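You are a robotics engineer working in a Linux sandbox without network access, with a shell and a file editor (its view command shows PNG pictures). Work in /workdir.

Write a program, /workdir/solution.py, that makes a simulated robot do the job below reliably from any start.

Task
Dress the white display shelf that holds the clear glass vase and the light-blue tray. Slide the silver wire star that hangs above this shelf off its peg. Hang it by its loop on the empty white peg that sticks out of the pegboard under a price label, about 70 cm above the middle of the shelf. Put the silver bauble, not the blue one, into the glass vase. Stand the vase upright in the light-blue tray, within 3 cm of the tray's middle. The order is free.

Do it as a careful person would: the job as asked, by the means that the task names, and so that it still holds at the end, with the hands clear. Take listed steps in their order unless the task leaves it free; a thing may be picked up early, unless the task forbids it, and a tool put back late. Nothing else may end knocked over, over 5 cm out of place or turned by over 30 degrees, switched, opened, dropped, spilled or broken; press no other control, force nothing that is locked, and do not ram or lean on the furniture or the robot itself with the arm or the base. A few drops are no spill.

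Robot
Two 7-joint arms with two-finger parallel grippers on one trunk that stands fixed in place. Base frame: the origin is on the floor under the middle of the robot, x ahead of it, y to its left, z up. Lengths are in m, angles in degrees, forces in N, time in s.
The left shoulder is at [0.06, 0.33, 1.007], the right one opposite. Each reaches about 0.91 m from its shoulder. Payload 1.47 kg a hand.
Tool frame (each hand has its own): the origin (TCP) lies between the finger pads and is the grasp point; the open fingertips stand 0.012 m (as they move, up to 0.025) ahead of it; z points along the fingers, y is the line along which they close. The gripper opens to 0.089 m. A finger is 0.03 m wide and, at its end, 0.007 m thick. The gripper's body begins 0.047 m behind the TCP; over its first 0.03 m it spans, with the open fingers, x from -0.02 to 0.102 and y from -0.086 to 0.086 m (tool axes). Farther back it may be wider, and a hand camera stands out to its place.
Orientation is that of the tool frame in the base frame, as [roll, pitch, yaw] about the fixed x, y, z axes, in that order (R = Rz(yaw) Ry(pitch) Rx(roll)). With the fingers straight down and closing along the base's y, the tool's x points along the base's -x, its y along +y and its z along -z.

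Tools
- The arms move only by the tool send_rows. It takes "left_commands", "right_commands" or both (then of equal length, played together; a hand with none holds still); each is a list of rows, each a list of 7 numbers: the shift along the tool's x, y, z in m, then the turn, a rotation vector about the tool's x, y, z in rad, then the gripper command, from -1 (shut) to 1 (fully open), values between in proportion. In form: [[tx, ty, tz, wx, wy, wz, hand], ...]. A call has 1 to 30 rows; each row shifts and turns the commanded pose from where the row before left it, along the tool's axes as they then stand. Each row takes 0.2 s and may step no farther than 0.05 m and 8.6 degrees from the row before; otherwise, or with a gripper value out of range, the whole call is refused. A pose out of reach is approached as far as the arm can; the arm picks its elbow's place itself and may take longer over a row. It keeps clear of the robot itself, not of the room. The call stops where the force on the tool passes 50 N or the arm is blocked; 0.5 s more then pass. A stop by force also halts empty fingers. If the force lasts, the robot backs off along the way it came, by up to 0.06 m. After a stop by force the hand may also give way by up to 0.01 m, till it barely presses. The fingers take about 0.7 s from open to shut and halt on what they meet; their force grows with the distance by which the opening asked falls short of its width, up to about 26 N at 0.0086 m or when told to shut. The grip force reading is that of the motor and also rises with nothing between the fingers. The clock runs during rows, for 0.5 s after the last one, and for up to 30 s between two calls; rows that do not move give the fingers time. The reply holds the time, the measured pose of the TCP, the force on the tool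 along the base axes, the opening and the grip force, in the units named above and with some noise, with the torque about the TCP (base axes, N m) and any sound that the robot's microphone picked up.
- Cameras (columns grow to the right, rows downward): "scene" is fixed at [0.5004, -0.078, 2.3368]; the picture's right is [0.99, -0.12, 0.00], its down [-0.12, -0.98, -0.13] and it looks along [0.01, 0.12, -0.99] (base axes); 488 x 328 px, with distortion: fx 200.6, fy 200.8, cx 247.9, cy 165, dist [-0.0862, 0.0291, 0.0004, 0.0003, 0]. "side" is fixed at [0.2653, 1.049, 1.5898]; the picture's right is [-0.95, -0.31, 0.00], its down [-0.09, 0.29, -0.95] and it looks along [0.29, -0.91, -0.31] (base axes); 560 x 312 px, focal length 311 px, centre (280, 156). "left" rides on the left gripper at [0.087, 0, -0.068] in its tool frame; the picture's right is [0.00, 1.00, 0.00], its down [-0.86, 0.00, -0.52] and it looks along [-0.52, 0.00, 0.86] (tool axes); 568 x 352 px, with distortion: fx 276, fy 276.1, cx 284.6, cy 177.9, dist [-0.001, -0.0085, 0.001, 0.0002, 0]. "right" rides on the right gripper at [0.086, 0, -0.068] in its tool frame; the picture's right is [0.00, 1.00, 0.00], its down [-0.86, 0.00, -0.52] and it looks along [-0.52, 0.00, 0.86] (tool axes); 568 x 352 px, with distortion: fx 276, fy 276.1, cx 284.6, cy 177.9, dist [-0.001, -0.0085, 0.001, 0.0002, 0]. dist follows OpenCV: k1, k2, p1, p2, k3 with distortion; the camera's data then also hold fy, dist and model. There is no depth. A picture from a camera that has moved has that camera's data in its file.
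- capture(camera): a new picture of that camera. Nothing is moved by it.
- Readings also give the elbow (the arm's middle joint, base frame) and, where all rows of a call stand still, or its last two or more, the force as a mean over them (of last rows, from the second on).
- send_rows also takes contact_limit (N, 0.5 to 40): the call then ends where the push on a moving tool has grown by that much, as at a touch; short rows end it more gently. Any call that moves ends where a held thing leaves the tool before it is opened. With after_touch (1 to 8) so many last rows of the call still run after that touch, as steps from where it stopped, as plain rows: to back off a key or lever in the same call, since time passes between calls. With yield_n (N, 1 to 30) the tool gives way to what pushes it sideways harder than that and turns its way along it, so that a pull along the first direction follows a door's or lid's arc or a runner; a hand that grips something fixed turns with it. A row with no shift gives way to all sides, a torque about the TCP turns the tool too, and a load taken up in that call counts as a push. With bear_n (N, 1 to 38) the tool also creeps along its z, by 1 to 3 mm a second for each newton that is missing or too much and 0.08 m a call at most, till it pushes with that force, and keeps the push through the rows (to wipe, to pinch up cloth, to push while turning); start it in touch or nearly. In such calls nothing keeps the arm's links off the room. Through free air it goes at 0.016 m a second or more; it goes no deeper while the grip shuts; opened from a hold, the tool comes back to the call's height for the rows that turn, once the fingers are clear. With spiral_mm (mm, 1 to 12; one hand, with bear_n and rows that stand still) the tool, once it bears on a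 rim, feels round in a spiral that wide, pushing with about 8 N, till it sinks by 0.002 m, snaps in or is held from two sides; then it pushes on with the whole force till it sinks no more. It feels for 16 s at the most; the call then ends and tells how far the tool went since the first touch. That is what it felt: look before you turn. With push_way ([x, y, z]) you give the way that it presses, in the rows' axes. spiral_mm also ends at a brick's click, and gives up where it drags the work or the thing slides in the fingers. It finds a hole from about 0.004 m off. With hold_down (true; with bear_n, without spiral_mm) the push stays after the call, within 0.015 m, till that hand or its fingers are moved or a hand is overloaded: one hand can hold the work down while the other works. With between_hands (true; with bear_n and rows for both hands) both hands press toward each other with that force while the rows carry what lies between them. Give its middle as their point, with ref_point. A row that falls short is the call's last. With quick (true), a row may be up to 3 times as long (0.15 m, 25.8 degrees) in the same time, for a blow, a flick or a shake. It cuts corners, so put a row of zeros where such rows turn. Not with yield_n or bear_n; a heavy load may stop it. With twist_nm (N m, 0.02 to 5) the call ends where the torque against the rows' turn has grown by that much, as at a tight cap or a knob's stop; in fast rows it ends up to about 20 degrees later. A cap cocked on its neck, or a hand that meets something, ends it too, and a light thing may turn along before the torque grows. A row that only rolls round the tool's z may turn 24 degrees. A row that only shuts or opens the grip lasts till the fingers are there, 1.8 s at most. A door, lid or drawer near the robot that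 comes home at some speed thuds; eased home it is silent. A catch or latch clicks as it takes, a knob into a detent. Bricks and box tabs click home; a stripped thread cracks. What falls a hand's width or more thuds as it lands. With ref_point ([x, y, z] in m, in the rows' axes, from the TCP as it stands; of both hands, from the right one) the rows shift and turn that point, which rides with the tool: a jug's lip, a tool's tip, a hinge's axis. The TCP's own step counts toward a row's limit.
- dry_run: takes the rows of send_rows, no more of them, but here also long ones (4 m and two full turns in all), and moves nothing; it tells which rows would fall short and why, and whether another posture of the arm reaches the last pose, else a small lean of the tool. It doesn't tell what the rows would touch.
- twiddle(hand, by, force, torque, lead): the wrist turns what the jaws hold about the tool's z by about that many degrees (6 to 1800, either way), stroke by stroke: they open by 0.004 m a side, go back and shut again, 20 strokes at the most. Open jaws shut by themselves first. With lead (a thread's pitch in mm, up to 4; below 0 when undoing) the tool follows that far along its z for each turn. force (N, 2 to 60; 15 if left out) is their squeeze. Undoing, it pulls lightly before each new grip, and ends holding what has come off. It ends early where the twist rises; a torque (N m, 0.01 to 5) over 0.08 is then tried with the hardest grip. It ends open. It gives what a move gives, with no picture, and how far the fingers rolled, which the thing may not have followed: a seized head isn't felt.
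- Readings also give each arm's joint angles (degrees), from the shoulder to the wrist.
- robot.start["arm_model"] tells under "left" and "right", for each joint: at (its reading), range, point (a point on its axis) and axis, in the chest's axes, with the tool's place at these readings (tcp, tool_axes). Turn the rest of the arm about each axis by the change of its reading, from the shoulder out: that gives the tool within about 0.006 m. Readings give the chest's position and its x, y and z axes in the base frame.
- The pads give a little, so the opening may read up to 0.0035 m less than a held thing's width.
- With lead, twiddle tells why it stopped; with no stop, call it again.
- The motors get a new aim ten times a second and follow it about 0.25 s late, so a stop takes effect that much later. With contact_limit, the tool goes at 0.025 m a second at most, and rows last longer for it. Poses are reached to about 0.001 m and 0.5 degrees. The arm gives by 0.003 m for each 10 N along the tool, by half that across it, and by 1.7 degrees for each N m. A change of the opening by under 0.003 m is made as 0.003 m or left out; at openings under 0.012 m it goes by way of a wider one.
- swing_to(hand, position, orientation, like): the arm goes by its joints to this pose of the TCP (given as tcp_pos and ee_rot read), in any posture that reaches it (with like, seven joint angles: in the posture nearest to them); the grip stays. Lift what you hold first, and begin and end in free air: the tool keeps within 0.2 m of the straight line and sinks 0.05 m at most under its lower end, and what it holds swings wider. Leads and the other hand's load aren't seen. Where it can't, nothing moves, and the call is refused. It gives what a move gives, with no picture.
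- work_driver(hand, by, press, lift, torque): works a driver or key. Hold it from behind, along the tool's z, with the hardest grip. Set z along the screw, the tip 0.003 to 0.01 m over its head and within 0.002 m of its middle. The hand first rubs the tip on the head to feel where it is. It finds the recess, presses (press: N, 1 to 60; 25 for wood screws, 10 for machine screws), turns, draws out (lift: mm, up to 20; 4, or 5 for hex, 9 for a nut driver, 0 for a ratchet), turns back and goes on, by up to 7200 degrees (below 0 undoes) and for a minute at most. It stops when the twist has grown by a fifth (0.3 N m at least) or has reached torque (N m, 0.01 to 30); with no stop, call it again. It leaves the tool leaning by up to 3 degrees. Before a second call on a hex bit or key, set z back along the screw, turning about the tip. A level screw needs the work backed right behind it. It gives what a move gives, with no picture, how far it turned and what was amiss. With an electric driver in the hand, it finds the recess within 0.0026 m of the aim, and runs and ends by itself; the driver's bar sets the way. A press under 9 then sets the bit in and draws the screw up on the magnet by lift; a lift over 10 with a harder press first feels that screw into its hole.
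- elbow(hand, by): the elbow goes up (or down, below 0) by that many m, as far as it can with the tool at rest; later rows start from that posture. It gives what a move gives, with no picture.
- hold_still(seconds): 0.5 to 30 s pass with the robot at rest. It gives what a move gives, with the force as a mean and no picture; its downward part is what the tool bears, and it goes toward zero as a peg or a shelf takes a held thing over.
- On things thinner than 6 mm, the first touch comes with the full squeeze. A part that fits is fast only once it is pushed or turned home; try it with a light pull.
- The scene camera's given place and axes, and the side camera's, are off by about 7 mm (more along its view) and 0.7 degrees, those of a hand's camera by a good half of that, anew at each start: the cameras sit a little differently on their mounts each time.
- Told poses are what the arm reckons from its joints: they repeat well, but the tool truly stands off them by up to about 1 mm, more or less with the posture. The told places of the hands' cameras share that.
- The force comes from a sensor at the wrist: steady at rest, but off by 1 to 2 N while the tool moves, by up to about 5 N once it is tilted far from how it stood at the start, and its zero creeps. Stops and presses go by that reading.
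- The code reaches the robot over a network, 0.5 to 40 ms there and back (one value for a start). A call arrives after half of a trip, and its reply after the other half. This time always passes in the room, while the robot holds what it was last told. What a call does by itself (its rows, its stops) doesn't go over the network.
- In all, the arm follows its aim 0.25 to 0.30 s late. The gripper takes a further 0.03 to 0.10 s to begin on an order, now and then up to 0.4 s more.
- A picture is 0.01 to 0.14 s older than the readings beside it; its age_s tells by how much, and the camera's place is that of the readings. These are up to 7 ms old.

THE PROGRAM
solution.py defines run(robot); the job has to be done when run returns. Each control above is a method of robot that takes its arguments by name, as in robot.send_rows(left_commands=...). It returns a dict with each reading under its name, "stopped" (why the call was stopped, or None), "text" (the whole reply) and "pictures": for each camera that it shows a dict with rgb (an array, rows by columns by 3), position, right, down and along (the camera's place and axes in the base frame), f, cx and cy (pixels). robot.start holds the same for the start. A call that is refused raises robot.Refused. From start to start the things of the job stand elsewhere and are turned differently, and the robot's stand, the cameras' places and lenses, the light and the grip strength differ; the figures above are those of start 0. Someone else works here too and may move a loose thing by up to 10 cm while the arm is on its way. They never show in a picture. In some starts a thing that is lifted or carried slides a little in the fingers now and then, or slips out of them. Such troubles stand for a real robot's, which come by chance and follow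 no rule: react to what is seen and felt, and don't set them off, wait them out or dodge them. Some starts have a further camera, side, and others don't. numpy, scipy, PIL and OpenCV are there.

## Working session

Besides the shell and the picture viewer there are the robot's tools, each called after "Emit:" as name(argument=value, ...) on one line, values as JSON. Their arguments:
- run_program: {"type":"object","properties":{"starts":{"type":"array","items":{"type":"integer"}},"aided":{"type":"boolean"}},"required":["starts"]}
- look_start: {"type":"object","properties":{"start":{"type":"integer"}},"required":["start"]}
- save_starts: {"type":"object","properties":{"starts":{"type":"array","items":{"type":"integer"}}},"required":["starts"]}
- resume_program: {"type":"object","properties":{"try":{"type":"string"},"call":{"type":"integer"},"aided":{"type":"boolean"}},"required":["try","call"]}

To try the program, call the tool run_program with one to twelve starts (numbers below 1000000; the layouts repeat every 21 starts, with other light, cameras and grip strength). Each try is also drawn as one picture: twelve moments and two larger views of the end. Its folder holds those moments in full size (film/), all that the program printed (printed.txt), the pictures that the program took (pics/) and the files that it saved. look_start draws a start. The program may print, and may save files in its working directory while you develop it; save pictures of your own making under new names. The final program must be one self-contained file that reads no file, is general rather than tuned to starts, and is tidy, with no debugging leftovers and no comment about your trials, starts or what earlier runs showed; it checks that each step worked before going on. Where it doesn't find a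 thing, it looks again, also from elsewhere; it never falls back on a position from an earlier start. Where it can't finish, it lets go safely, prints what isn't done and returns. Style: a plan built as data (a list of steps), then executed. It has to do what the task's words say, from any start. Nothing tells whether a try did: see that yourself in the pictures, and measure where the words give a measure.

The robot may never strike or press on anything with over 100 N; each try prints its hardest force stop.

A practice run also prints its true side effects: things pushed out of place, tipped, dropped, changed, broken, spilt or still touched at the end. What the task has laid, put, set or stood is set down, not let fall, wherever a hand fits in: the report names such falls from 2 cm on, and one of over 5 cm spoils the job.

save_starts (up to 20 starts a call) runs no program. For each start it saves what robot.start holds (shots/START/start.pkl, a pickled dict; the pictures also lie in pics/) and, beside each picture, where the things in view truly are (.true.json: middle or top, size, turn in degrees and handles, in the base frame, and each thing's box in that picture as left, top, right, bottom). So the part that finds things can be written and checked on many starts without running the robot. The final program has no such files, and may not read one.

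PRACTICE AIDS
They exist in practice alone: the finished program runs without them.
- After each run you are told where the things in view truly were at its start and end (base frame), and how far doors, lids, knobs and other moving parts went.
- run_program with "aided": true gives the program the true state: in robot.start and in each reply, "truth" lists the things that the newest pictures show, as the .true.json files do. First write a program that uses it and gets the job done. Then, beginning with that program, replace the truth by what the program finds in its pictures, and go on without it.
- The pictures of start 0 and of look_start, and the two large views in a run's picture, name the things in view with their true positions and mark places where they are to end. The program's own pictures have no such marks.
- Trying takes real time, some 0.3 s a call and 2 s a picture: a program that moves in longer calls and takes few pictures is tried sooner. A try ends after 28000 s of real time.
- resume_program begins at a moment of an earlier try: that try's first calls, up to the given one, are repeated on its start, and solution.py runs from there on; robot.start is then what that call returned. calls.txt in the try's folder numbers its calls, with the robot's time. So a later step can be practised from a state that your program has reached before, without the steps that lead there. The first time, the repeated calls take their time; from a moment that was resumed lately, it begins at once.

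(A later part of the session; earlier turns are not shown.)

```bash
cd /workdir && cat src/a_head.py src/b_arm.py src/e_rig.py
```

```text
"""Dress the display shelf: vase into the tray, silver bauble into the vase, star onto the empty peg.

The hand cameras are calibrated on the pegboard's holes, and each thing is found by fitting its
shape to their pictures. Every move is tried on a model of the arms and the room before it is
made. The job itself is a list of steps, each with a check that tells whether it is done.
Lengths are in metres, angles in radians and forces in newtons, all in the robot's base frame.
"""

import itertools
import warnings
from collections import namedtuple
from functools import partial

import cv2
import numpy as np
from scipy import ndimage
from scipy.optimize import least_squares
from scipy.spatial.transform import Rotation as Rot

warnings.filterwarnings("ignore", message="Gimbal lock")

HANDS = ("left", "right")
AHEAD, LEFT, UP = np.eye(3)
DEG = np.pi / 180

# The robot.
STRAIGHT_ELBOW, FOLDED_ELBOW, FOLDED_WRIST = 25 * DEG, 170 * DEG, 158 * DEG
WIDE_OPEN = 0.089
HAND_LENGTH, REACH = 0.247, 0.72
CAMERA_PLACE = np.array([0.087, 0.0, -0.068])
CAMERA_AXES = np.array([[0.0, -0.856, -0.517], [1.0, 0.0, 0.0], [0.0, -0.517, 0.856]])

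# The furniture.
HOLE_PITCH = 0.0254
SHELF_DEPTH = 0.32
PEG_HEIGHT = 0.70
PEG_RADIUS = 0.0025
PEG_TIP = np.array([-0.018, 0.0, 0.015])
BAY_EDGE = 0.53

# The things. The vase's rings are (corner radius, height) from foot to rim.
VASE_OUTSIDE = np.array([[0.056, 0.0], [0.076, 0.208], [0.044, 0.289]])
VASE_INSIDE = np.array([[0.052, 0.009], [0.070, 0.208], [0.040, 0.289]])
VASE_HEIGHT = VASE_OUTSIDE[-1, 1]
VASE_WEIGHT = 9.5
TRAY_SIZE = np.array([0.17, 0.14, 0.012])
TRAY_CORNERS = np.array([[1, 1, 0], [-1, 1, 0], [-1, -1, 0], [1, -1, 0]]) * TRAY_SIZE / 2
TRAY_FLOOR = 0.002
BAUBLE_RADIUS = 0.03
STAR_RADIUS = 0.202
STAR_BULGE = 0.029
STAR_LEAN = 0.9 * DEG
STAR_WIRE = 0.004
STAR_LOOP = np.array([[0, 0.004, 0.203], [0, 0.0135, 0.252], [0, 0, 0.265]])
STAR_WEIGHT = 1.7

# From the star's middle: where a peg lies in the loop, and where it passes through most freely.
STAR_APEX, STAR_EYE = 0.2605 * UP, 0.246 * UP

# How far from its last place a thing is looked for at first.
MOVED = 0.13

Pose = namedtuple("Pose", "p R")


class Trouble(Exception):
    """A step cannot go on as it was planned."""


def unit(v):
    v = np.asarray(v, float)
    return v / np.linalg.norm(v, axis=-1, keepdims=True)


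def turn(axis, angle):
    return Rot.from_rotvec(unit(axis) * angle).as_matrix()


def frame(z, x):
    """The rotation with this z axis whose x axis lies nearest to the given one."""
    z = unit(z)
    x = unit(x - z * np.dot(x, z))
    return np.column_stack([x, np.cross(z, x), z])


def shifted(pose, by):
    return Pose(pose.p + by, pose.R)


def backed(pose, by):
    """A tool pose drawn back along the fingers."""
    return shifted(pose, -by * pose.R[:, 2])


def compose(a, b):
    return Pose(a.p + a.R @ b.p, a.R @ b.R)


def inverse(pose):
    return Pose(-pose.R.T @ pose.p, pose.R.T)


def place(pose, points):
    return np.asarray(points) @ pose.R.T + pose.p


def level_distance(a, b):
    return np.linalg.norm((a.p - b.p)[:2])


def yaw_of(pose):
    return np.arctan2(pose.R[1, 0], pose.R[0, 0])


def angle_between(Ra, Rb):
    return Rot.from_matrix(Ra.T @ Rb).magnitude()


def along(segments, spacing):
    """Points spread over line segments, and the direction of the segment at each."""
    points, ways = [], []
    for a, b in segments:
        n = max(1, round(np.linalg.norm(b - a) / spacing))
        points.append(a + np.outer((np.arange(n) + 0.5) / n, b - a))
        ways.append(np.tile(unit(b - a), (n, 1)))
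    return np.vstack(points), np.vstack(ways)


def rod_distance(points, a, b):
    """Distance of points from the segment between a and b."""
    off, way = points - a, b - a
    share = np.clip((off * way).sum(-1) / ((way * way).sum(-1) + 1e-12), 0, 1)
    return np.linalg.norm(off - share[..., None] * way, axis=-1)
# ---------------------------------------------------------------- models of the robot and the room


def hand_balls(opening):
    """Balls (x, y, z, radius) in the tool frame that cover the hand."""
    half = opening / 2
    tip = np.sqrt(0.055**2 - (half - 0.008) ** 2) - 0.030
    balls = [(0.095, 0, -0.082, 0.031), (0.06, 0, -0.12, 0.022), (-0.047, 0, -0.135, 0.028),
             (0, 0, -0.17, 0.05), (0, 0, -0.21, 0.05), (0, 0, -0.255, 0.052)]
    for side in (-1, 1):
        for x in (-0.008, 0.008):
            balls += [(x, side * (half + 0.003), tip - 0.007, 0.008),
                      (x, side * (half + 0.005), tip - 0.022, 0.009)]
        balls += [(0, side * (half + 0.013), tip - 0.044, 0.018),
                  (0, side * (half + 0.020), -0.060, 0.023),
                  (0, side * 0.027, -0.095, 0.035), (0, side * 0.018, -0.13, 0.04)]
    return np.array(balls)


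def jacobian(tcp, points, axes):
    """For each joint, how it shifts the tool and how it turns a lever of 0.3 m on it."""
    return np.concatenate([np.cross(axes, tcp[:, None] - points), 0.3 * axes], 2)


class Arm:
    """Kinematics of one arm, for many postures at once."""

    def __init__(self, start, hand):
        model = start["arm_model"][hand]
        chest = np.array(start["chest axes"], float).T
        origin = np.array(start["chest position"], float)
        self.q0 = np.radians(model["at"])
        self.low, self.high = np.radians(model["range"]).T
        self.low[3], self.high[3], self.high[5] = STRAIGHT_ELBOW, FOLDED_ELBOW, FOLDED_WRIST
        self.points = np.array(model["point"]) @ chest.T + origin
        self.axes = unit(model["axis"]) @ chest.T
        self.tcp = chest @ np.array(model["tcp"]) + origin
        self.rot = Rot.from_matrix(chest @ np.array(model["tool_axes"]).T).as_matrix()
        self.skew = np.cross(np.eye(3)[None], self.axes[:, None])
        self.shoulder = self.points[0]

    def forward(self, q):
        """Tool position and rotation, and each joint's point and axis."""
        d = (np.atleast_2d(q) - self.q0)[..., None, None]
        turns = np.eye(3) + np.sin(d) * self.skew + (1 - np.cos(d)) * (self.skew @ self.skew)
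        n = len(turns)
        R, t = np.tile(np.eye(3), (n, 1, 1)), np.zeros((n, 3))
        points, axes = np.empty((n, 7, 3)), np.empty((n, 7, 3))
        for j in range(7):
            points[:, j], axes[:, j] = R @ self.points[j] + t, R @ self.axes[j]
            R = R @ turns[:, j]
            t = points[:, j] - R @ self.points[j]
        return R @ self.tcp + t, R @ self.rot, points, axes

    def pose(self, q):
        tcp, rot, _, _ = self.forward(q)
        return Pose(tcp[0], rot[0])

    def solve(self, p, R, q, rounds, ease=0.0):
        """Postures near q that reach the poses, and which of them do.

        With ease, the joints also drift away from their limits.
        """
        q = np.array(q, float)
        middle, half = (self.high + self.low) / 2, (self.high - self.low) / 2
        for k in range(rounds + 1):
            tcp, rot, points, axes = self.forward(q)
            twist = Rot.from_matrix(R @ rot.transpose(0, 2, 1)).as_rotvec()
            error = np.hstack([p - tcp, 0.3 * twist])
            if k == rounds:
                return q, np.abs(error).max(1) < 1e-3
            J = jacobian(tcp, points, axes)
            Jt = J.transpose(0, 2, 1)
            pull = -ease * ((q - middle) / half) ** 5 * (k < rounds - 5)
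            rest = error[..., None] - Jt @ pull[..., None]
            step = pull + (J @ np.linalg.solve(Jt @ J + 1e-4 * np.eye(6), rest))[..., 0]
            step *= np.minimum(1, 0.5 / (np.abs(step).max(1, keepdims=True) + 1e-9))
            q = np.clip(q + step, self.low + 0.03, self.high - 0.03)

    def slack(self, q):
        """How far postures are from a joint's limit, and how far from a singular posture.

        Near a singular posture, an arm that holds something begins to swing by itself.
        """
        tcp, _, points, axes = self.forward(q)
        weakest = np.linalg.svd(jacobian(tcp, points, axes), compute_uv=False)[:, -1]
        return np.column_stack([np.minimum(q - self.low, self.high - q).min(-1), weakest])

    def awkwardness(self, q):
        """A cost for postures that leave little freedom for the next move."""
        return 0.6 * (((2 * q - self.low - self.high) / (self.high - self.low)) ** 2).sum(-1)

    def links(self, q):
        """Centres and radii of balls that cover the upper arm and the forearm."""
        _, _, points, axes = self.forward(q)
        top, elbow, wrist = points[:, 2], points[:, 3], points[:, 5]
        hinge, forearm, bend = axes[:, 3], axes[:, 4], axes[:, 5]
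        forearm = forearm * np.sign(self.axes[4] @ (self.points[5] - self.points[3]))
        balls = [(0.4 * self.shoulder + 0.6 * top, 0.07), (0.15 * self.shoulder + 0.85 * top, 0.07),
                 (elbow, 0.065), (elbow + 0.08 * hinge, 0.06),
                 (wrist - 0.31 * forearm + 0.07 * hinge, 0.06),
                 (wrist - 0.24 * forearm + 0.02 * hinge, 0.065), (wrist - 0.17 * forearm, 0.06),
                 (wrist - 0.09 * forearm + 0.02 * bend, 0.06), (wrist + 0.05 * bend, 0.055),
                 (wrist - 0.015 * bend, 0.055)]
        return np.stack([centre for centre, _ in balls], 1), np.array([r for _, r in balls])

    def rods(self, q):
        """The whole arm in one posture, as rods for the other arm to keep off."""
        tool, points = self.pose(q), self.forward(q)[2][0]
        wrist, palm, camera, *fingers = place(tool, [
            (0, 0, -0.25), (0, 0, -0.11), CAMERA_PLACE, (0, 0.05, -0.06), (0, -0.05, -0.06),
            (0, 0.045, 0), (0, -0.045, 0)])
        return [(self.shoulder, points[3], 0.11), (points[3], points[5], 0.10),
                (wrist, palm, 0.06), (palm, camera, 0.035), (*fingers[:2], 0.04),
                (*fingers[2:], 0.03)]


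class Room:
    """Named obstacles: boxes (low corner, high corner) and rods (end, end, radius)."""

    def __init__(self, parts=()):
        self.parts = dict(parts)

    def without(self, *names):
        return Room((name, part) for name, part in self.parts.items() if name not in names)

    def plus(self, **parts):
        return Room({**self.parts, **parts})

    def gaps(self, centres, radii):
        """Distance of each ball from the nearest obstacle."""
        centres = np.asarray(centres, np.float32)
        nearest = np.full(centres.shape[:-1], np.inf, np.float32)
        for shape in itertools.chain(*self.parts.values()):
            a, b = np.array(shape[:2], np.float32)
            if len(shape) == 3:
                distance = rod_distance(centres, a, b) - shape[2]
            else:
                out = np.maximum(a - centres, centres - b)
                distance = np.linalg.norm(np.maximum(out, 0), axis=-1) + np.minimum(out.max(-1), 0)
            nearest = np.minimum(nearest, distance)
        return nearest - radii


def trunk(arms):
    """The robot's base plate, mast, head and shoulder columns."""
    columns = [(arm.shoulder - 0.27 * UP, arm.shoulder, 0.07) for arm in arms]
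    return columns + [((-0.15, -0.44, 0), (0.16, 0.44, 0.75)),
                      ((-0.1, 0, 0.7), (-0.1, 0, 1.5), 0.06),
                      ((-0.075, -0.04, 1.54), (-0.075, 0.04, 1.54), 0.115)]
# ---------------------------------------------------------------- moving the arms

Route = namedtuple("Route", "cost poses")
Choice = namedtuple("Choice", "cost hand way poses")
NO_LOAD = np.zeros((0, 4))
LEAST_SLACK, AMPLE_SLACK = np.array([9 * DEG, 0.023]), np.array([25 * DEG, 0.06])


def other(hand):
    return HANDS[hand == "left"]


def steps_between(a, b, pace, spin):
    return max(1, int(np.ceil(max(np.linalg.norm(b.p - a.p) / pace,
                                  angle_between(a.R, b.R) / spin) - 1e-6)))


def crowding(gaps, comfort=0.03):
    """A cost that grows as balls come nearer to obstacles than is comfortable."""
    return (np.maximum(0, 1 - gaps / comfort) ** 2).sum(-1)


def camera_pose(eye, target, top):
    """The tool pose whose camera sees target from eye, a little above the fingers."""
    right, down, ahead = (frame(target - eye, -np.asarray(top)) @ turn(UP, -90 * DEG)).T
    R = turn(right, -8 * DEG) @ np.column_stack([right, down, ahead]) @ CAMERA_AXES.T
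    R = Rot.from_matrix(R).as_matrix()
    return Pose(eye - R @ CAMERA_PLACE, R)


class Rig:
    """The robot, with its latest readings and the room that it has to keep clear of."""

    def __init__(self, robot):
        self.robot, self.readings = robot, robot.start
        self.arms = {hand: Arm(robot.start, hand) for hand in HANDS}
        self.asked = dict.fromkeys(HANDS, WIDE_OPEN)
        self.load = dict.fromkeys(HANDS, NO_LOAD)
        self.mounts = dict.fromkeys(HANDS, np.zeros(6))
        self.room = Room({"trunk": trunk(self.arms.values())})
        self.random = np.random.default_rng(0)

    def pose(self, hand):
        angles = self.readings[f"{hand}_ee_rot"]
        return Pose(np.array(self.readings[f"{hand}_tcp_pos"], float),
                    Rot.from_euler("xyz", angles, degrees=True).as_matrix())

    def posture(self, hand):
        return np.radians(self.readings[f"{hand}_joint angles"])

    def width(self, hand):
        return self.readings[f"{hand}_gripper_width"]

    def force(self, hand):
        self.readings = self.robot.hold_still(seconds=0.6)
        return np.array(self.readings.get(f"{hand}_mean force", self.readings[f"{hand}_force"]))

    def picture(self, hand):
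        view = View(self.robot.capture(camera=hand)["pictures"][hand], hand, self.mounts[hand])
        for *centre, radius in self.load[hand]:
            view.hide(place(self.pose(hand), centre), radius)
        return view

    def send(self, hand, moves, **options):
        command = 2 * self.asked[hand] / WIDE_OPEN - 1
        rows = [[*map(float, move), float(command)] for move in moves]
        try:
            self.readings = self.robot.send_rows(**{f"{hand}_commands": rows}, **options)
        except self.robot.Refused as refusal:
            raise Trouble(f"a move was refused: {refusal}") from refusal
        return self.readings["stopped"]

    def grip(self, hand, opening):
        self.asked[hand] = opening
        self.send(hand, [np.zeros(6)])
        return self.width(hand)

    def glide(self, hand, *poses, pace=0.03, touch=None):
        """Move in straight lines through the poses. With touch, tell whether one ended it."""
        moves, at = [], self.pose(hand)
        for pose in poses:
            n = steps_between(at, pose, pace, min(8 * DEG, pace * 250 * DEG))
            twist = Rot.from_matrix(at.R.T @ pose.R).as_rotvec() / n
            for k in range(n):
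                R = at.R @ Rot.from_rotvec(twist * k).as_matrix()
                moves.append(np.r_[R.T @ (pose.p - at.p) / n, twist])
            at = pose
        options = {"contact_limit": touch} if touch else {}
        for k in range(0, len(moves), 30):
            stopped = self.send(hand, moves[k:k + 30], **options)
            if stopped and touch:
                return True
            if stopped:
                raise Trouble(f"the {hand} arm was stopped: {stopped}")
        now = self.pose(hand)
        if np.linalg.norm(now.p - at.p) > 0.012 or angle_between(now.R, at.R) > 5 * DEG:
            raise Trouble(f"the {hand} arm fell short of its aim")
        return False

    def surroundings(self, hand, room=None):
        rods = self.arms[other(hand)].rods(self.posture(other(hand)))
        return (room or self.room).plus(other_arm=rods)

    def balls(self, hand, opening=None):
        return np.vstack([hand_balls(self.width(hand) if opening is None else opening),
                          self.load[hand]])

    def gaps(self, hand, q, room, balls):
        """For each posture, how far each ball of the arm, hand and load is from touching."""
        arm = self.arms[hand]
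        tcp, rot, points, _ = arm.forward(q)
        centres = balls[:, :3] @ rot.transpose(0, 2, 1) + tcp[:, None]
        upper_arm = rod_distance(centres, arm.shoulder, points[:, 2:3]) - 0.08 - balls[:, 3]
        return np.hstack([np.minimum(room.gaps(centres, balls[:, 3]), upper_arm),
                          room.gaps(*arm.links(q))])

    def rehearse(self, hand, q, p, R, room, balls, margin):
        """Follow straight lines through poses (p, R) from postures q, many at once.

        Gives the indices of those that get through, their last postures and their costs.
        """
        arm, alive = self.arms[hand], np.arange(len(q))
        gaps, slack = self.gaps(hand, q, room, balls), arm.slack(q)
        margin = np.minimum(margin, gaps.min(1) - 0.002)
        least_slack = np.minimum(LEAST_SLACK, slack - 0.1 * LEAST_SLACK)
        gaps, slack = np.ones_like(gaps), np.ones_like(slack)
        for leg in range(p.shape[1] - 1):
            shift = p[:, leg + 1] - p[:, leg]
            twist = Rot.from_matrix(np.swapaxes(R[:, leg], 1, 2) @ R[:, leg + 1]).as_rotvec()
            steps = np.ceil(np.maximum(np.linalg.norm(shift, axis=1) / 0.03,
                                       np.linalg.norm(twist, axis=1) / (8 * DEG)))
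            for k in itertools.count(1):
                i = alive[steps[alive] >= k]
                if not len(i):
                    break
                share = (k / steps[i])[:, None]
                aim = R[i, leg] @ Rot.from_rotvec(twist[i] * share).as_matrix()
                after, ok = arm.solve(p[i, leg] + shift[i] * share, aim, q[i], 3)
                ok &= np.abs(after - q[i]).max(1) < 22 * DEG
                q[i], slack[i] = after, np.minimum(slack[i], arm.slack(after))
                gaps[i] = np.minimum(gaps[i], self.gaps(hand, after, room, balls))
                ok &= (slack[i] > least_slack[i]).all(1) & (gaps[i].min(1) > margin[i])
                alive = np.setdiff1d(alive, i[~ok])
        cost = crowding(gaps) + np.maximum(0, 1 - slack / AMPLE_SLACK) @ (2.5, 10) + arm.awkwardness(q)
        return alive, q[alive], cost[alive]

    def ways(self, hand, p, R, spread):
        """Ways to poses (p, R) through two poses between, bent at random by about spread."""
        arm, now, n = self.arms[hand], self.posture(hand), len(p)
        seeds = np.where(self.random.random((n, 1)) < 0.4, now, (arm.low + arm.high) / 2)
        seeds += self.random.normal(0, 1, (n, 7)) * [0.5, 0.4, 0.5, 0.3, 0.5, 0.6, 1.0]
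        goal, ok = arm.solve(p, R, seeds, 20, ease=0.1)
        knots = np.linspace(np.tile(now, (n, 1)), goal, 4, axis=1)
        bend = self.random.normal(0, 1, (n, 1, 7)) + self.random.normal(0, 0.6, (n, 2, 7))
        knots[:, 1:3] += bend * spread * self.random.random((n, 1, 1))
        tcp, rot, _, _ = arm.forward(knots.reshape(-1, 7))
        tcp, rot = tcp.reshape(n, 4, 3), rot.reshape(n, 4, 3, 3)
        tcp[:, 3], rot[:, 3] = p, R
        length = np.linalg.norm(np.diff(knots, axis=1), axis=2).sum(1)
        return np.flatnonzero(ok), tcp, rot, length

    def screen(self, hand, routes, room, balls):
        """The routes' poses as arrays, and a lower bound on the cost of each."""
        p = np.array([[pose.p for pose in route.poses] for route in routes])
        R = np.array([[pose.R for pose in route.poses] for route in routes])
        stretch = np.linalg.norm(p - HAND_LENGTH * R[..., 2] - self.arms[hand].shoulder, axis=2).max(1)
        least = np.full(len(routes), np.inf)
        i = np.flatnonzero(stretch < REACH)
        gaps = room.gaps(balls[:, :3] @ np.swapaxes(R[i], -1, -2) + p[i, :, None], balls[:, 3]).min(1)
        least[i] = np.where(gaps.min(1) > 0.002, crowding(gaps), np.inf)
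        return p, R, least + [route.cost for route in routes]

    def choose(self, hand, routes, touching=(), opening=None, room=None):
        """The best of the routes for this arm, with a free way to its first pose, or None.

        Along the route itself, the things named in touching don't count as obstacles.
        """
        room, balls = self.surroundings(hand, room), self.balls(hand, opening)
        at_work, now = room.without(*touching), self.posture(hand)
        p, R, least = self.screen(hand, routes, at_work, balls)
        first = balls[:, :3] @ np.swapaxes(R[:, 0], 1, 2) + p[:, :1]
        margins = np.minimum(0.015, room.gaps(first, balls[:, 3]).min(1) - 0.002)
        least[margins <= 0] = np.inf
        order = np.argsort(least)[:np.isfinite(least).sum()]
        best = None
        for spread, k in itertools.product((0.4, 0.8), range(0, min(len(order), 400), 40)):
            if best and best.cost < least[order[k]] + 2.5 + k / 40:
                continue
            index = np.resize(order[k:k + 40], 400)
            i, way_p, way_R, length = self.ways(hand, p[index, 0], R[index, 0], spread)
            j, q, cost = self.rehearse(hand, np.tile(now, (len(i), 1)), way_p[i], way_R[i],
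                                       room, balls, margins[index[i]])
            i = i[j]
            j, _, more = self.rehearse(hand, q, p[index[i]], R[index[i]], at_work, balls, 0.002)
            i = i[j]
            total = [routes[n].cost for n in index[i]] + 0.2 * length[i] + 0.5 * cost[j] + more
            if len(i) and (not best or total.min() < best.cost):
                i = i[np.argmin(total)]
                way = [Pose(*pose) for pose in zip(way_p[i, 1:], way_R[i, 1:])]
                best = Choice(total.min(), hand, way, routes[index[i]].poses)
        return best

    def choose_among(self, hands, routes, **options):
        choices = [self.choose(hand, routes, **options) for hand in hands if routes]
        return min(filter(None, choices), key=lambda choice: choice.cost, default=None)

    def go_on(self, hand, routes, touching=()):
        """The poses of the best route that begins about where the hand is, or None."""
        now, room = self.pose(hand), self.surroundings(hand).without(*touching)
        routes = [Route(cost + angle_between(now.R, poses[0].R) / (3 * DEG), [now, *poses])
                  for cost, poses in routes if np.linalg.norm(poses[0].p - now.p) < 0.03
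                  and angle_between(now.R, poses[0].R) < 12 * DEG]
        if not routes:
            return None
        p, R, least = self.screen(hand, routes, room, self.balls(hand))
        i = np.flatnonzero(np.isfinite(least))
        q = np.tile(self.posture(hand), (len(i), 1))
        j, _, cost = self.rehearse(hand, q, p[i], R[i], room, self.balls(hand), 0.002)
        costs = cost + [routes[n].cost for n in i[j]]
        return routes[i[j][np.argmin(costs)]].poses[1:] if len(j) else None

    def travel(self, choice):
        """Bring the arm to the first pose of the chosen route."""
        self.glide(choice.hand, *choice.way, pace=0.045)

    def look(self, hands, target, offset, top=None):
        """A view of target from about that offset, or None if no camera can be brought there.

        If top is given, that direction is to point up in the picture.
        """
        target, offset, routes = np.array(target, float), np.array(offset, float), []
        blinds = self.surroundings(hands[0], Room()) if len(hands) == 1 else Room()
        for stray in np.linspace(0, 1, 200) ** 0.7:
            miss = self.random.normal(0, 0.3 * stray, 3)
            roll = self.random.normal(0, 0.7 * stray)
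            eye = target + offset + np.linalg.norm(offset) * miss
            up = self.random.normal(size=3) if top is None else turn(offset, roll) @ top
            hidden = blinds.gaps(np.linspace(eye, target, 12)[:-2], 0.0).min() < 0.02
            cost = 8 * np.linalg.norm(miss) + 5 * hidden + (0 if top is None else abs(roll))
            routes.append(Route(cost, [camera_pose(eye, target, up)]))
        choice = self.choose_among(hands, routes)
        if choice:
            self.travel(choice)
        return choice and self.picture(choice.hand)

    def park(self, hand, rest):
        """Bring the hand to about that place, out of the other one's way."""
        if np.linalg.norm(self.pose(hand).p - rest) > 0.15:
            misses = self.random.normal(0, 0.04, (80, 3))
            fingers = unit(AHEAD - UP) + self.random.normal(0, 0.3, (80, 3))
            routes = [Route(10 * np.linalg.norm(miss), [Pose(rest + miss, frame(z, AHEAD + UP))])
                      for miss, z in zip(misses, fingers)]
            choice = self.choose(hand, routes)
            if choice:
                self.travel(choice)
```

```bash
cd /workdir && cat src/f_shop.py dev/x_slip.py dev/wrap.py
```

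```text
# ---------------------------------------------------------------- knowing the shelf

LOOSE = ("vase", "tray", "silver bauble", "blue bauble")
FROM_ABOVE = ((-0.14, 0.0, 0.32), (-0.2, 0.18, 0.26), (-0.2, -0.18, 0.26))
FROM_AHEAD = ((-0.26, -0.16, 0.04), (-0.26, 0.16, 0.04), (-0.3, 0.0, 0.12))


def obstacles(name, pose, wall):
    """Boxes and rods that cover a thing."""
    p = pose.p
    if name == "vase":
        return [(p + 0.05 * UP, p + 0.2 * UP, 0.078),
                (p + (-0.048, -0.048, 0.2), p + (0.048, 0.048, VASE_HEIGHT))]
    if name == "tray":
        return [(a, b, 0.006) for a, b in closed(place(pose, TRAY_CORNERS) + 0.006 * UP)]
    if name == "star":
        corners = place(pose, grid((-0.04, 0.04), (-0.2, 0.2), (-0.17, 0.27)))
        return [(corners.min(0), corners.max(0))]
    if name.endswith("peg"):
        return [(p + a, p + b, 0.008) for a, b in peg_wires(wall.x - p[0])]
    return [(p, p + 0.015 * UP, BAUBLE_RADIUS)]


def furniture(wall, middle):
    """The pegboard, the shelves and the neighbouring goods around a shelf with that middle."""
    x, z, edge = wall.x, wall.shelf, middle - BAY_EDGE
    return {"board": [((x, -2, 0), (x + 1, 2, 3))],
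            "shelf": [((x - SHELF_DEPTH, -2, 0), (x, 2, z)), ((x - 0.52, -2, 0), (x, 2, z - 0.07))],
            "pictures": [((x - 0.35, -2, z + 0.84), (x, 2, 3))],
            "next bay": [((x - 0.35, -2, 0), (x, edge, z + 0.26)),
                         ((x - 0.41, -2, 0), (x, edge, z + 0.23)),
                         ((x - 0.35, -2, 0), (x, edge - 0.04, 3))]}


def view_sets(views, more):
    """The views at hand, then these with each further one, and that one alone."""
    views = list(views)
    if views:
        yield views
    for view in more:
        views = views + [view]
        yield views
        if len(views) > 1:
            yield [view]


class Things(dict):
    """The poses of the things that have been found, by name."""

    def __missing__(self, name):
        raise Trouble(f"the {name} hasn't been found")


class Shop:
    """Where the shelf and the things are, and the looks that keep this up to date."""

    def __init__(self, rig):
        self.rig, self.wall, self.things = rig, None, Things()

    def note(self, name, pose):
        self.things[name] = pose
        self.rig.room = self.rig.room.plus(**{name: obstacles(name, pose, self.wall)})

    def forget(self, name):
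        self.things.pop(name, None)
        self.rig.room = self.rig.room.without(name)

    def keep_off(self, depth, height):
        """Keep the arms that far from the pegboard, up to that height above the shelf."""
        x, z = self.wall
        self.rig.room = self.rig.room.plus(unseen=[((x - depth, -2, 0), (x, 2, z + height))])

    def rest(self, hand):
        side = np.sign(self.rig.arms[hand].shoulder[1])
        self.rig.park(hand, np.array([min(self.wall.x - 0.46, 0.33), 0.55 * side, self.wall.shelf + 0.42]))

    def looks(self, *requests):
        """Views for the requests that can be met, each taken only when it is asked for."""
        return filter(None, (self.rig.look(*request) for request in requests))

    def find(self, name, views, more, near=None):
        """Find a thing in the views, taking further ones from more while it doesn't show.

        A faint sighting will do where it is just at the place that was expected.
        """
        finder, enough = FINDERS[name]
        for chosen in view_sets(views, more):
            pose, score = finder(chosen, self.wall, near)
            expected = near and pose and np.linalg.norm(pose.p - near.p) < 0.007
            if score >= (enough / 2 if expected else enough):
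                self.note(name, pose)
                return pose
        raise Trouble(f"the {name} isn't to be seen")

    def spot(self, name, hands=HANDS, views=()):
        """Find a thing again near where it was, with the views at hand or new ones by the hands."""
        near = self.things[name]
        target = near.p + 0.1 * UP * (name in ("vase", "star"))
        offsets = FROM_AHEAD if name == "star" else FROM_ABOVE
        return self.find(name, views, self.looks(*[(hands, target, offset) for offset in offsets]), near)

    def survey(self):
        views = self.find_wall()
        self.find_star_and_pegs(views)
        self.scan_shelf(LOOSE)

    def find_wall(self):
        """Measure the pegboard, the shelf's height and the cameras' mounts. Gives the views."""
        rig = self.rig
        first = [rig.picture(hand) for hand in HANDS]
        for raises in itertools.count():
            strength, board = max((guess_board(view, np.arange(0.55, 1.1, 0.002)) for view in first),
                                  key=lambda guess: guess[0])
            if strength > 40:
                break
            if raises == 3:
                raise Trouble("the pegboard isn't to be seen")
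            for hand in HANDS:
                p, R = rig.pose(hand)
                rig.glide(hand, Pose(p - 0.02 * AHEAD, turn(LEFT, -15 * DEG) @ R))
                first.append(rig.picture(hand))
        x, z = self.wall = Wall(board[0], shelf_height(first, board[0]))
        rig.room = rig.room.plus(**furniture(self.wall, -1.0))
        self.keep_off(0.35, 2.0)
        for hand in HANDS:
            excess = rig.pose(hand).p[0] - (x - 0.44)
            if excess > 0:
                rig.glide(hand, shifted(rig.pose(hand), -excess * AHEAD))
        left, right = ["left"], ["right"]
        requests = [(left, (x - 0.2, 0.40, z + 0.54), (-0.30, -0.22, 0.08), UP - 2 * LEFT),
                    (left, (x - 0.2, 0.42, z + 0.52), (-0.34, 0.0, 0.15), UP),
                    (left, (x - 0.2, 0.36, z + 0.56), (-0.28, 0.27, 0.0), UP),
                    (right, (x - 0.1, -0.2, z + 0.35), (-0.38, 0.0, 0.2), UP + 2 * LEFT),
                    (right, (x - 0.12, 0.03, z + 0.66), (-0.34, -0.3, 0.0), UP),
                    (right, (x - 0.12, 0.03, z + 0.66), (-0.33, -0.1, -0.25))]
        views = []
        for last in (False, False, True):
            views += self.looks(*requests)
            try:
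                rig.mounts, board = calibrate(first + views, x)
                break
            except Trouble:
                if last:
                    raise
                requests = [request[:3] for request in requests]
        self.wall = Wall(board[0], shelf_height(first + views, board[0]))
        return views

    def find_star_and_pegs(self, views):
        x, z = self.wall
        more = self.looks(*[(HANDS, (x - 0.2, y, z + 0.5), offset)
                            for offset in FROM_AHEAD for y in (0.4, 0.0, -0.4)])
        loop = self.find("star", views, more).p + STAR_APEX
        ys = np.arange(-0.6, 0.8, 0.004)
        rods = find_rods(views, self.wall, ys[np.abs(ys - loop[1]) > 0.15],
                         z + PEG_HEIGHT + np.arange(-0.05, 0.05, 0.004), 8)
        self.note("old peg", Pose(np.r_[x - 0.33, loop[1:]], np.eye(3)))
        for rod, last in zip(rods, [False] * (len(rods) - 1) + [True]):
            self.note("new peg", Pose(np.r_[x - 0.33, rod.pose.p[1:]], np.eye(3)))
            self.rig.room = self.rig.room.plus(**furniture(self.wall, rod.pose.p[1]))
            self.keep_off(0.33, 0.3)
            try:
                self.measure_peg("new peg", ["right"], (-0.17, -0.17, -0.06), (-0.17, 0.0, -0.18))
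                break
            except Trouble:
                if last:
                    raise
        self.measure_peg("old peg", ["left"], (-0.26, 0.26, 0.03), (-0.3, -0.14, -0.16))

    def measure_peg(self, name, hands, *offsets):
        near = self.things[name]
        target = np.r_[self.wall.x - 0.17, near.p[1:]]
        views = list(self.looks(*[(hands, target, offset) for offset in offsets]))
        more = self.looks(*[(HANDS, target, (-0.28, y, z)) for y, z in ((0.14, -0.15), (-0.22, 0.04))])
        self.find(name, views, more, near)

    def scan_shelf(self, names):
        """Look along the whole shelf for these things.

        One that doesn't show counts as not found, but the arms still keep off its last place.
        """
        (x, z), middle = self.wall, self.things["new peg"].p[1]
        self.keep_off(0.33, 0.3)
        views = list(self.looks(
            (["left"], (x - 0.16, middle + 0.28, z), (-0.24, 0.1, 0.3)),
            *[(["right"], (x - 0.16, middle + y, z + 0.1), (-0.1, 0.0, 0.42), AHEAD)
              for y in (0.03, -0.2, -0.4)]))
        more = self.looks(*[(HANDS, (x - 0.16, middle + y, z + 0.05), offset)
                            for offset in FROM_ABOVE[:2] for y in (0.35, 0.1, -0.15, -0.4)])
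        for name, spare in zip(names, itertools.tee(more, len(names))):
            try:
                self.find(name, views, spare)
            except Trouble:
                self.things.pop(name, None)
        if "vase" in self.things:
            self.rig.room = self.rig.room.without("unseen")
# forced slip of the vase over the tray's rim; the star is left out
_make_plan = make_plan
def make_plan(job): return _make_plan(job)[:2]
_carry = Job.carry
def _slip_carry(self, *poses, **o):
    if self.hold.name == 'vase' and o.get('pace') == 0.01 and not getattr(self, 'slipped', 0):
        self.slipped = 1; tray = self.things['tray']
        want = np.random.default_rng(int(abs(tray.p[1]) * 1e5)).uniform(-0.03, 0.045)
        a, b = poses[0], poses[-1]
        for k in np.linspace(0, 1, 400):
            p = a.p + k * (b.p - a.p); out = (np.abs(place(inverse(tray), p))[:2] - TRAY_SIZE[:2] / 2).max()
            if out < want: break
        R = a.R @ Rot.from_rotvec(k * Rot.from_matrix(a.R.T @ b.R).as_rotvec()).as_matrix()
        _carry(self, a, Pose(p, R), **o); print('forced slip, middle %.0f mm outside the rim' % (1000 * out)); _say('FORCED SLIP', out)
        self.rig.grip(self.hold.hand, 0.012); self.rig.grip(self.hold.hand, 0.0); self.carried(); self.check_hold(); return True
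    return _carry(self, *poses, **o)
Job.carry = _slip_carry


# ---- development wrapper (not part of the final program)
import pickle as _pickle, time as _time, traceback as _tb
SPY = None
def _say(*a): print(*a, file=SPY.log, flush=True)
def _fmt(p): return '%s %s' % (np.round(p.p, 4).tolist(), np.degrees(Rot.from_matrix(p.R).as_rotvec()).round(1).tolist()) if p is not None else None
def _sv(h, q):
    tcp, _, points, axes = Arm(SPY.start, h).forward(q); return np.linalg.svd(jacobian(tcp, points, axes), compute_uv=False)[0, -1]
_travel = Rig.travel
def _tr(self, choice):
    h = choice.hand; arm = self.arms[h]; q = self.posture(h)[None]; at = self.pose(h); low = 1
    for pose in choice.way:
        n = steps_between(at, pose, 0.03, 8 * DEG); tw = Rot.from_matrix(at.R.T @ pose.R).as_rotvec()
        for k in range(1, n + 1):
            q, _ = arm.solve(at.p + (pose.p - at.p) * k / n, at.R @ Rot.from_rotvec(tw * k / n).as_matrix(), q, 3); low = min(low, _sv(h, q))
        at = pose
    try: _travel(self, choice)
    finally: _say('      predicted', np.degrees(q[0]).round().astype(int).tolist(), 'sv%.3f low%.3f real%.3f' % (_sv(h, q), low, _sv(h, self.posture(h))), 'elbow %.0f mm' % (1000 * np.linalg.norm(arm.forward(q)[2][0, 3] - arm.forward(self.posture(h))[2][0, 3])))
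Rig.travel = _tr
class _Spy:
    def __init__(s, robot):
        s._r = robot; s.start = robot.start; s.Refused = robot.Refused; s.shots = []; s.calls = []; s.tag = 'start'
        s.last = {k: v for k, v in robot.start.items() if k not in ('pictures', 'truth', 'arm_model')}; s.n = 0
        s.log = open('log.txt', 'w'); s.finds = []
    def keep(s, c, p, truth):
        p = dict(p); p.update(cam=c, name=s.tag, truth=truth, state=s.last, call=s.n); s.shots.append(p)
    def __getattr__(s, name):
        def call(**kw):
            try: rep = getattr(s._r, name)(**kw)
            except s.Refused as e:
                print('   REFUSED', name, str(e)[:150], file=s.log, flush=True); s.n += 1; raise
            s.n += 1
            if 'left_tcp_pos' in rep: s.last = {k: v for k, v in rep.items() if k not in ('pictures', 'truth')}
            if name == 'capture':
                s.keep(kw['camera'], rep['pictures'][kw['camera']], rep.get('truth'))
                print(s.n, 'shot', len(s.shots) - 1, kw['camera'], s.tag, file=s.log, flush=True)
            else:
                h = kw.get('hand') or ('left' if 'left_commands' in kw else 'right' if 'right_commands' in kw else None); l = s.last
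                extra = '%d rows lim %s' % (len(kw[h + '_commands']), kw.get('contact_limit')) if name == 'send_rows' else ''
                heard = [x for x in rep['text'].split('\n') if 'heard' in x]
                if h: print(s.n, 't', l['clock'], h, extra, l[h + '_tcp_pos'], 'q', [round(a) for a in l[h + '_joint angles']], 'F', l[h + '_force'], 'w', l[h + '_gripper_width'], 'g', l[h + '_grasp_force'], 'sv%.3f' % _sv(h, np.radians(l[h + '_joint angles'])), rep['stopped'] or '', *heard, file=s.log, flush=True)
                else: print(s.n, 't', l['clock'], name, l.get('left_mean force'), l.get('right_mean force'), *heard, file=s.log, flush=True)
            return rep
        return call
def _wrap_method(cls, name):
    f = getattr(cls, name)
    def g(self, *a, **k):
        old = SPY.tag; SPY.tag = name; _say('==', name, *[x for x in a if isinstance(x, str)])
        try: return f(self, *a, **k)
        except Trouble as e: _say('   !!', name, e); raise
        finally: SPY.tag = old
    g.__name__ = name; setattr(cls, name, g)
def _wrap_finder(label, f):
    def g(views, *a, **k):
        t = _time.time(); r = f(views, *a, **k); ids = [v.shot for v in views]
        _say('   find', label, ids, _fmt(r.pose), 's%.2f' % r.score, '%.1fs' % (_time.time() - t))
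        SPY.finds.append((label, ids, None if r.pose is None else tuple(r.pose), float(r.score))); return r
    return g
for _n in list(vars(Job)):
    if _n not in ('__init__', 'carried', 'carry', 'mouth', 'tray_floor', 'entries', 'holding', 'check_hold', 'believe', 'hangs', 'peg_at', 'pick_path') and callable(getattr(Job, _n)) and not _n.startswith('_'): _wrap_method(Job, _n)
for _n in ('find_wall', 'find_star_and_pegs', 'measure_peg', 'scan_shelf', 'spot'): _wrap_method(Shop, _n)
for _k, (_f, _e) in list(FINDERS.items()): FINDERS[_k] = (_wrap_finder(_k, _f), _e)
find_held = _wrap_finder('held', find_held)
_sb = shows_bauble
def _score(views, vase, on_blue):
    aside = np.arange(-0.021, 0.022, 0.0015); places = vase.p + grid(aside, aside, [VASE_INSIDE[0, 1] + BAUBLE_RADIUS])
    return outline_scores(views, bauble_outline, 0.003, -0.04 if on_blue else 0.02, places, None).max()
def shows_bauble(views, vase, on_blue):
    _say('   within', [v.shot for v in views], bool(on_blue), '%.2f' % _score(views, vase, on_blue)); return _sb(views, vase, on_blue)
_fh = find_held
def find_held(views, wall, name, expected, tool):
    r = _fh(views, wall, name, expected, tool); at = STAR_EYE * (name == 'star')
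    _say('      slip', name, ((place(r.pose, at) - place(expected, at)) * 1000).round(1).tolist(), np.degrees(Rot.from_matrix(r.pose.R @ expected.R.T).as_rotvec()).round(1).tolist(), 's%.2f' % r.score); return r
_picture = Rig.picture
def _pic(self, hand):
    v = _picture(self, hand); v.shot = len(SPY.shots) - 1; SPY.rig = self; return v
Rig.picture = _pic
_among = Rig.choose_among
def _am(self, hands, routes, **k):
    t = _time.time(); c = _among(self, hands, routes, **k); _say('   choose', hands, len(routes), c and (c.hand, round(c.cost, 1)), '%.1fs' % (_time.time() - t)); return c
Rig.choose_among = _am
_init = Shop.__init__
def _in(self, *a): _init(self, *a); SPY.shop = self
Shop.__init__ = _in
_inner = run
def run(robot):
    global SPY
    SPY = _Spy(robot); t0 = _time.time(); c0 = _time.process_time()
    try: _inner(SPY)
    except Exception: _tb.print_exc()
    finally:
        _pickle.dump(SPY.shots, open('shots.pkl', 'wb'))
        _pickle.dump(dict(finds=SPY.finds, mounts=SPY.rig.mounts, wall=tuple(SPY.shop.wall or ()), things={k: tuple(v) for k, v in SPY.shop.things.items()}), open('state.pkl', 'wb'))
        print('calls', SPY.n, 'shots', len(SPY.shots), 'clock', SPY.last.get('clock'), 'real %.0f cpu %.0f' % (_time.time() - t0, _time.process_time() - c0))
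```

```bash
cd /workdir && head -c 7000 runs/024_start12/log.txt; echo; echo -----; cat runs/024_start12/printed.txt | head -40
```

```text
== find_wall
1 shot 0 left find_wall
2 shot 1 right find_wall
   choose ['left'] 200 ('left', np.float64(1.4)) 1.1s
3 t 5.8 left 21 rows lim None [0.4367, 0.273, 1.334] q [-8, -57, 13, 142, -56, 17, 3] F [-2.6, -1.1, -0.4] w 0.0888 g 0.1 sv0.082 
      predicted [-7, -58, 13, 142, -56, 17, 3] sv0.082 low0.082 real0.082 elbow 1 mm
4 shot 2 left find_wall
   choose ['left'] 200 ('left', np.float64(1.3)) 0.8s
5 t 9.3 left 11 rows lim None [0.4199, 0.4217, 1.3405] q [15, -64, -26, 148, -32, 4, 8] F [-2.1, -0.4, -1.0] w 0.0888 g 0.0 sv0.100 
      predicted [15, -63, -26, 147, -34, 5, 9] sv0.098 low0.083 real0.100 elbow 1 mm
6 shot 3 left find_wall
   choose ['left'] 200 ('left', np.float64(2.9)) 1.2s
7 t 17.2 left 30 rows lim None [0.3848, 0.4251, 1.1738] q [57, -52, -84, 114, 38, 100, -47] F [0.2, 2.2, -2.1] w 0.0888 g 0.0 sv0.121 
8 t 19.7 left 10 rows lim None [0.4701, 0.5895, 1.2606] q [51, -66, -77, 115, 54, 59, -101] F [-2.0, 1.4, -1.7] w 0.0888 g 0.2 sv0.120 
      predicted [49, -61, -79, 114, 59, 64, -104] sv0.119 low0.097 real0.120 elbow 26 mm
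9 shot 4 left find_wall
   choose ['right'] 200 ('right', np.float64(1.6)) 2.2s
10 t 24.8 right 18 rows lim None [0.4873, -0.2495, 1.2417] q [32, -49, -21, 149, -10, 5, -64] F [-0.3, 0.4, 0.2] w 0.0888 g 0.1 sv0.104 
      predicted [33, -49, -21, 149, -12, 5, -63] sv0.103 low0.103 real0.104 elbow 2 mm
11 shot 5 right find_wall
   choose ['right'] 200 ('right', np.float64(2.5)) 1.3s
12 t 28.0 right 9 rows lim None [0.4786, -0.2156, 1.3791] q [83, -65, -44, 143, 1, -24, -52] F [-0.9, 1.1, 1.0] w 0.0888 g 0.2 sv0.111 
      predicted [83, -66, -44, 143, 2, -24, -54] sv0.110 low0.104 real0.111 elbow 2 mm
13 shot 6 right find_wall
   choose ['right'] 200 ('right', np.float64(2.6)) 0.5s
14 t 35.2 right 30 rows lim None [0.491, -0.0103, 1.1829] q [67, -8, -7, 128, -107, 78, -97] F [-0.4, 0.5, 0.5] w 0.0888 g 0.0 sv0.146 
15 t 36.5 right 3 rows lim None [0.4942, 0.0009, 1.2342] q [65, -4, -6, 129, -124, 87, -103] F [-0.5, 0.9, 0.6] w 0.0888 g 0.0 sv0.148 
      predicted [68, -4, -9, 129, -125, 87, -103] sv0.148 low0.101 real0.148 elbow 1 mm
16 shot 7 right find_wall
== find_star_and_pegs
   find star [2, 3, 4, 5, 6, 7] [0.6971, 0.4337, 1.2245] [0.1, 0.0, -0.1] s0.53 8.4s
== measure_peg new peg
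   choose ['right'] 200 ('right', np.float64(2.2)) 2.4s
17 t 49.2 right 30 rows lim None [0.4772, 0.0299, 1.1943] q [56, -5, -4, 98, -32, 64, 50] F [-0.2, -0.2, 0.7] w 0.0888 g 0.0 sv0.109 
18 t 54.2 right 22 rows lim None [0.6207, -0.0696, 1.4735] q [38, 0, -19, 74, 48, 36, 138] F [-0.7, 0.4, 1.2] w 0.0888 g 0.0 sv0.087 
      predicted [46, 0, -27, 75, 48, 36, 138] sv0.081 low0.072 real0.087 elbow 1 mm
19 shot 8 right measure_peg
   choose ['right'] 200 ('right', np.float64(2.3)) 1.2s
20 t 61.5 right 30 rows lim None [0.5934, 0.0371, 1.2939] q [59, 8, -13, 82, -60, 56, 9] F [-0.2, 0.4, 0.2] w 0.0888 g 0.0 sv0.094 
21 t 65.2 right 16 rows lim None [0.5737, 0.0442, 1.3779] q [62, 2, -13, 97, -121, 59, -64] F [-0.9, 1.2, 0.8] w 0.0888 g 0.0 sv0.123 
      predicted [63, 2, -14, 97, -121, 58, -65] sv0.122 low0.080 real0.123 elbow 1 mm
22 shot 9 right measure_peg
   find new peg [8, 9] [0.6808, 0.0386, 1.458] [0.0, 0.0, 0.0] s1.25 0.9s
== measure_peg old peg
   choose ['left'] 200 ('left', np.float64(1.0)) 1.8s
23 t 69.0 left 9 rows lim None [0.5033, 0.609, 1.4662] q [51, -38, -69, 87, 59, 52, -39] F [-2.2, 1.2, -1.5] w 0.0888 g 0.0 sv0.083 
      predicted [50, -37, -70, 87, 60, 53, -39] sv0.082 low0.082 real0.083 elbow 4 mm
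24 shot 10 left measure_peg
   choose ['left'] 200 ('left', np.float64(1.6)) 0.8s
25 t 76.0 left 28 rows lim None [0.4797, 0.3287, 1.4215] q [-6, -43, 6, 124, -65, 20, -103] F [-2.7, -1.4, -0.5] w 0.0888 g 0.2 sv0.077 
      predicted [-7, -43, 6, 124, -64, 20, -104] sv0.078 low0.078 real0.077 elbow 1 mm
26 shot 11 left measure_peg
   find old peg [10, 11] [0.591, 0.4372, 1.4853] [0.0, 0.0, 0.0] s1.12 0.7s
== scan_shelf
   choose ['left'] 200 ('left', np.float64(3.0)) 2.4s
27 t 82.2 left 18 rows lim None [0.5011, 0.45, 1.0122] q [47, -56, -74, 143, 3, 30, -104] F [-0.4, 1.3, -1.0] w 0.0888 g 0.0 sv0.132 
      predicted [48, -56, -74, 143, 3, 30, -104] sv0.132 low0.081 real0.132 elbow 2 mm
28 shot 12 left scan_shelf
   choose ['right'] 200 ('right', np.float64(0.9)) 1.2s
29 t 88.5 right 24 rows lim None [0.6093, 0.0675, 1.1754] q [50, 22, -10, 68, -22, 64, 46] F [0.1, 0.0, 0.5] w 0.0888 g 0.0 sv0.072 
      predicted [49, 22, -8, 68, -23, 64, 47] sv0.072 low0.071 real0.072 elbow 2 mm
30 shot 13 right scan_shelf
   choose ['right'] 200 ('right', np.float64(0.3)) 0.8s
31 t 92.5 right 9 rows lim None [0.6088, -0.1599, 1.1742] q [38, -6, -16, 103, -19, 49, 30] F [-0.3, 0.4, 0.4] w 0.0888 g 0.1 sv0.104 
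      predicted [40, -6, -18, 103, -19, 49, 30] sv0.103 low0.077 real0.104 elbow 1 mm
32 shot 14 right scan_shelf
   choose ['right'] 200 ('right', np.float64(0.4)) 1.3s
33 t 96.0 right 10 rows lim None [0.6117, -0.3648, 1.1758] q [36, -14, -36, 109, -8, 46, 1] F [-0.1, 0.5, 0.5] w 0.0888 g 0.1 sv0.092 
      predicted [34, -14, -34, 109, -8, 46, 1] sv0.094 low0.094 real0.092 elbow 3 mm
34 shot 15 right scan_shelf
   find vase [12, 13, 14, 15] [0.7669, -0.3821, 0.761] [0.0, 0.0, 32.9] s0.39 7.2s
   find tray [12, 13, 14, 15] [0.736, -0.1762, 0.761] [-0.0, -0.0, 24.1] s0.91 10.4s
   find silver bauble [12, 13, 14, 15] [0.7515, 0.1387, 0.791] [-0.0, -0.0, 0.0] s0.65 4.1s
   find blue bauble [12, 13, 14, 15] [0.6787, 0.2809, 0.791] [0.0, -0.0, -0.0] s0.97 4.1s
== clear_hands
35 t 108.6 left 9 rows lim None [0.3415, 0.5528, 1.1825] q [2, -53, -43, 128, 12, 67, -46] F [-0.3, 0.2, -0.7] w 0.0888 g 0.0 sv0.127 
      predicted [1, -53, -43, 128, 12, 67, -47] sv0.127 low0.126 real0.127 elbow 2 mm
36 t 112.9 right 11 rows lim None [0.3269, -0.5562, 1.1775] q [20, -71, -45, 129, -17, 70, -22] F [0.2, 0.4, 0.6] w 0.0888 g 0.1 sv0.137 
      predicted [19, -70, -45, 129, -16, 70, -24] sv0.137 low0.096 real0.137 elbow 6 mm
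== take_bauble
== seize silver bauble
== reach silver bauble
   choose ['right'] 240 ('right', np.float64(1.7)) 2.3s
37 t 115.4 right 1 rows lim None [0.3268, -0.5562, 1.1776] q [20, -71, -45, 129, -17, 70, -22] F [0.1, 0.6, 0.7] w 0.0799 g 0.0 sv0.137 
38 t 120.5 right 22 rows lim None [0.6993, 0.1102, 0.8379] q [42, 51, -7, 89, 10, -9, -1] F [-0.4, 0.5, 0.2] w 0.0799 g 0.0 sv0.076 
      predicted [42, 51, -7, 89, 14, -9, -5] sv0.074 low0.067 real0.076 elbow 2 mm
39 shot 16 right reach
== spot silver bauble
   find silver bauble [16] [0.7477, 0.1391, 0.791] [0.0, -0.0, -0.0] s0.84 0.1s
40 t 121.6 right 1 rows lim None [0.6983, 0.1088, 0.84] q [42, 51, -8, 90, 11, -10, -1] F [-0.2, 0.7, 0.7] w 0.0799 g 0.1 sv0.075 
41 t 122.7 hold_still [-0.87, 0.54, -0.75] [-0.19, 0.8, 0.8]
42 t 126.0 right 14 rows lim 4 [0.7446, 0.137, 0.7958] q [41, 67, -8, 67, 10, -4, 0] F [-0.5, 0.8, 0.3] w 0.0799 g 0.0 sv0.078 
43 t 127.5 right 1 rows lim None [0.7446, 0.1371, 0.7958] q [41, 67, -9, 67, 10, -3, 0] F [-0.7, 0.6, 0.4] w 0.0597 g 27.
-----
forced slip, middle 31 mm outside the rim
Trouble: there is no free way for the vase.
Trouble: there is no free way for the vase.
Trouble: there is no free way for the vase.
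Trouble: there is no free way for the vase.
Trouble: there is no free way for the vase.
Trouble: the vase isn't to be seen.
Trouble: the vase hasn't been found.
Trouble: the vase hasn't been found.
Trouble: the vase isn't to be seen.
Trouble: no hand can get at the vase.
Trouble: the vase isn't to be seen.
Trouble: no hand can get at the vase.
Trouble: the vase isn't to be seen.
Not done: stand the vase in the middle of the tray.
calls 205 shots 78 clock 667.1 real 783 cpu 269
```

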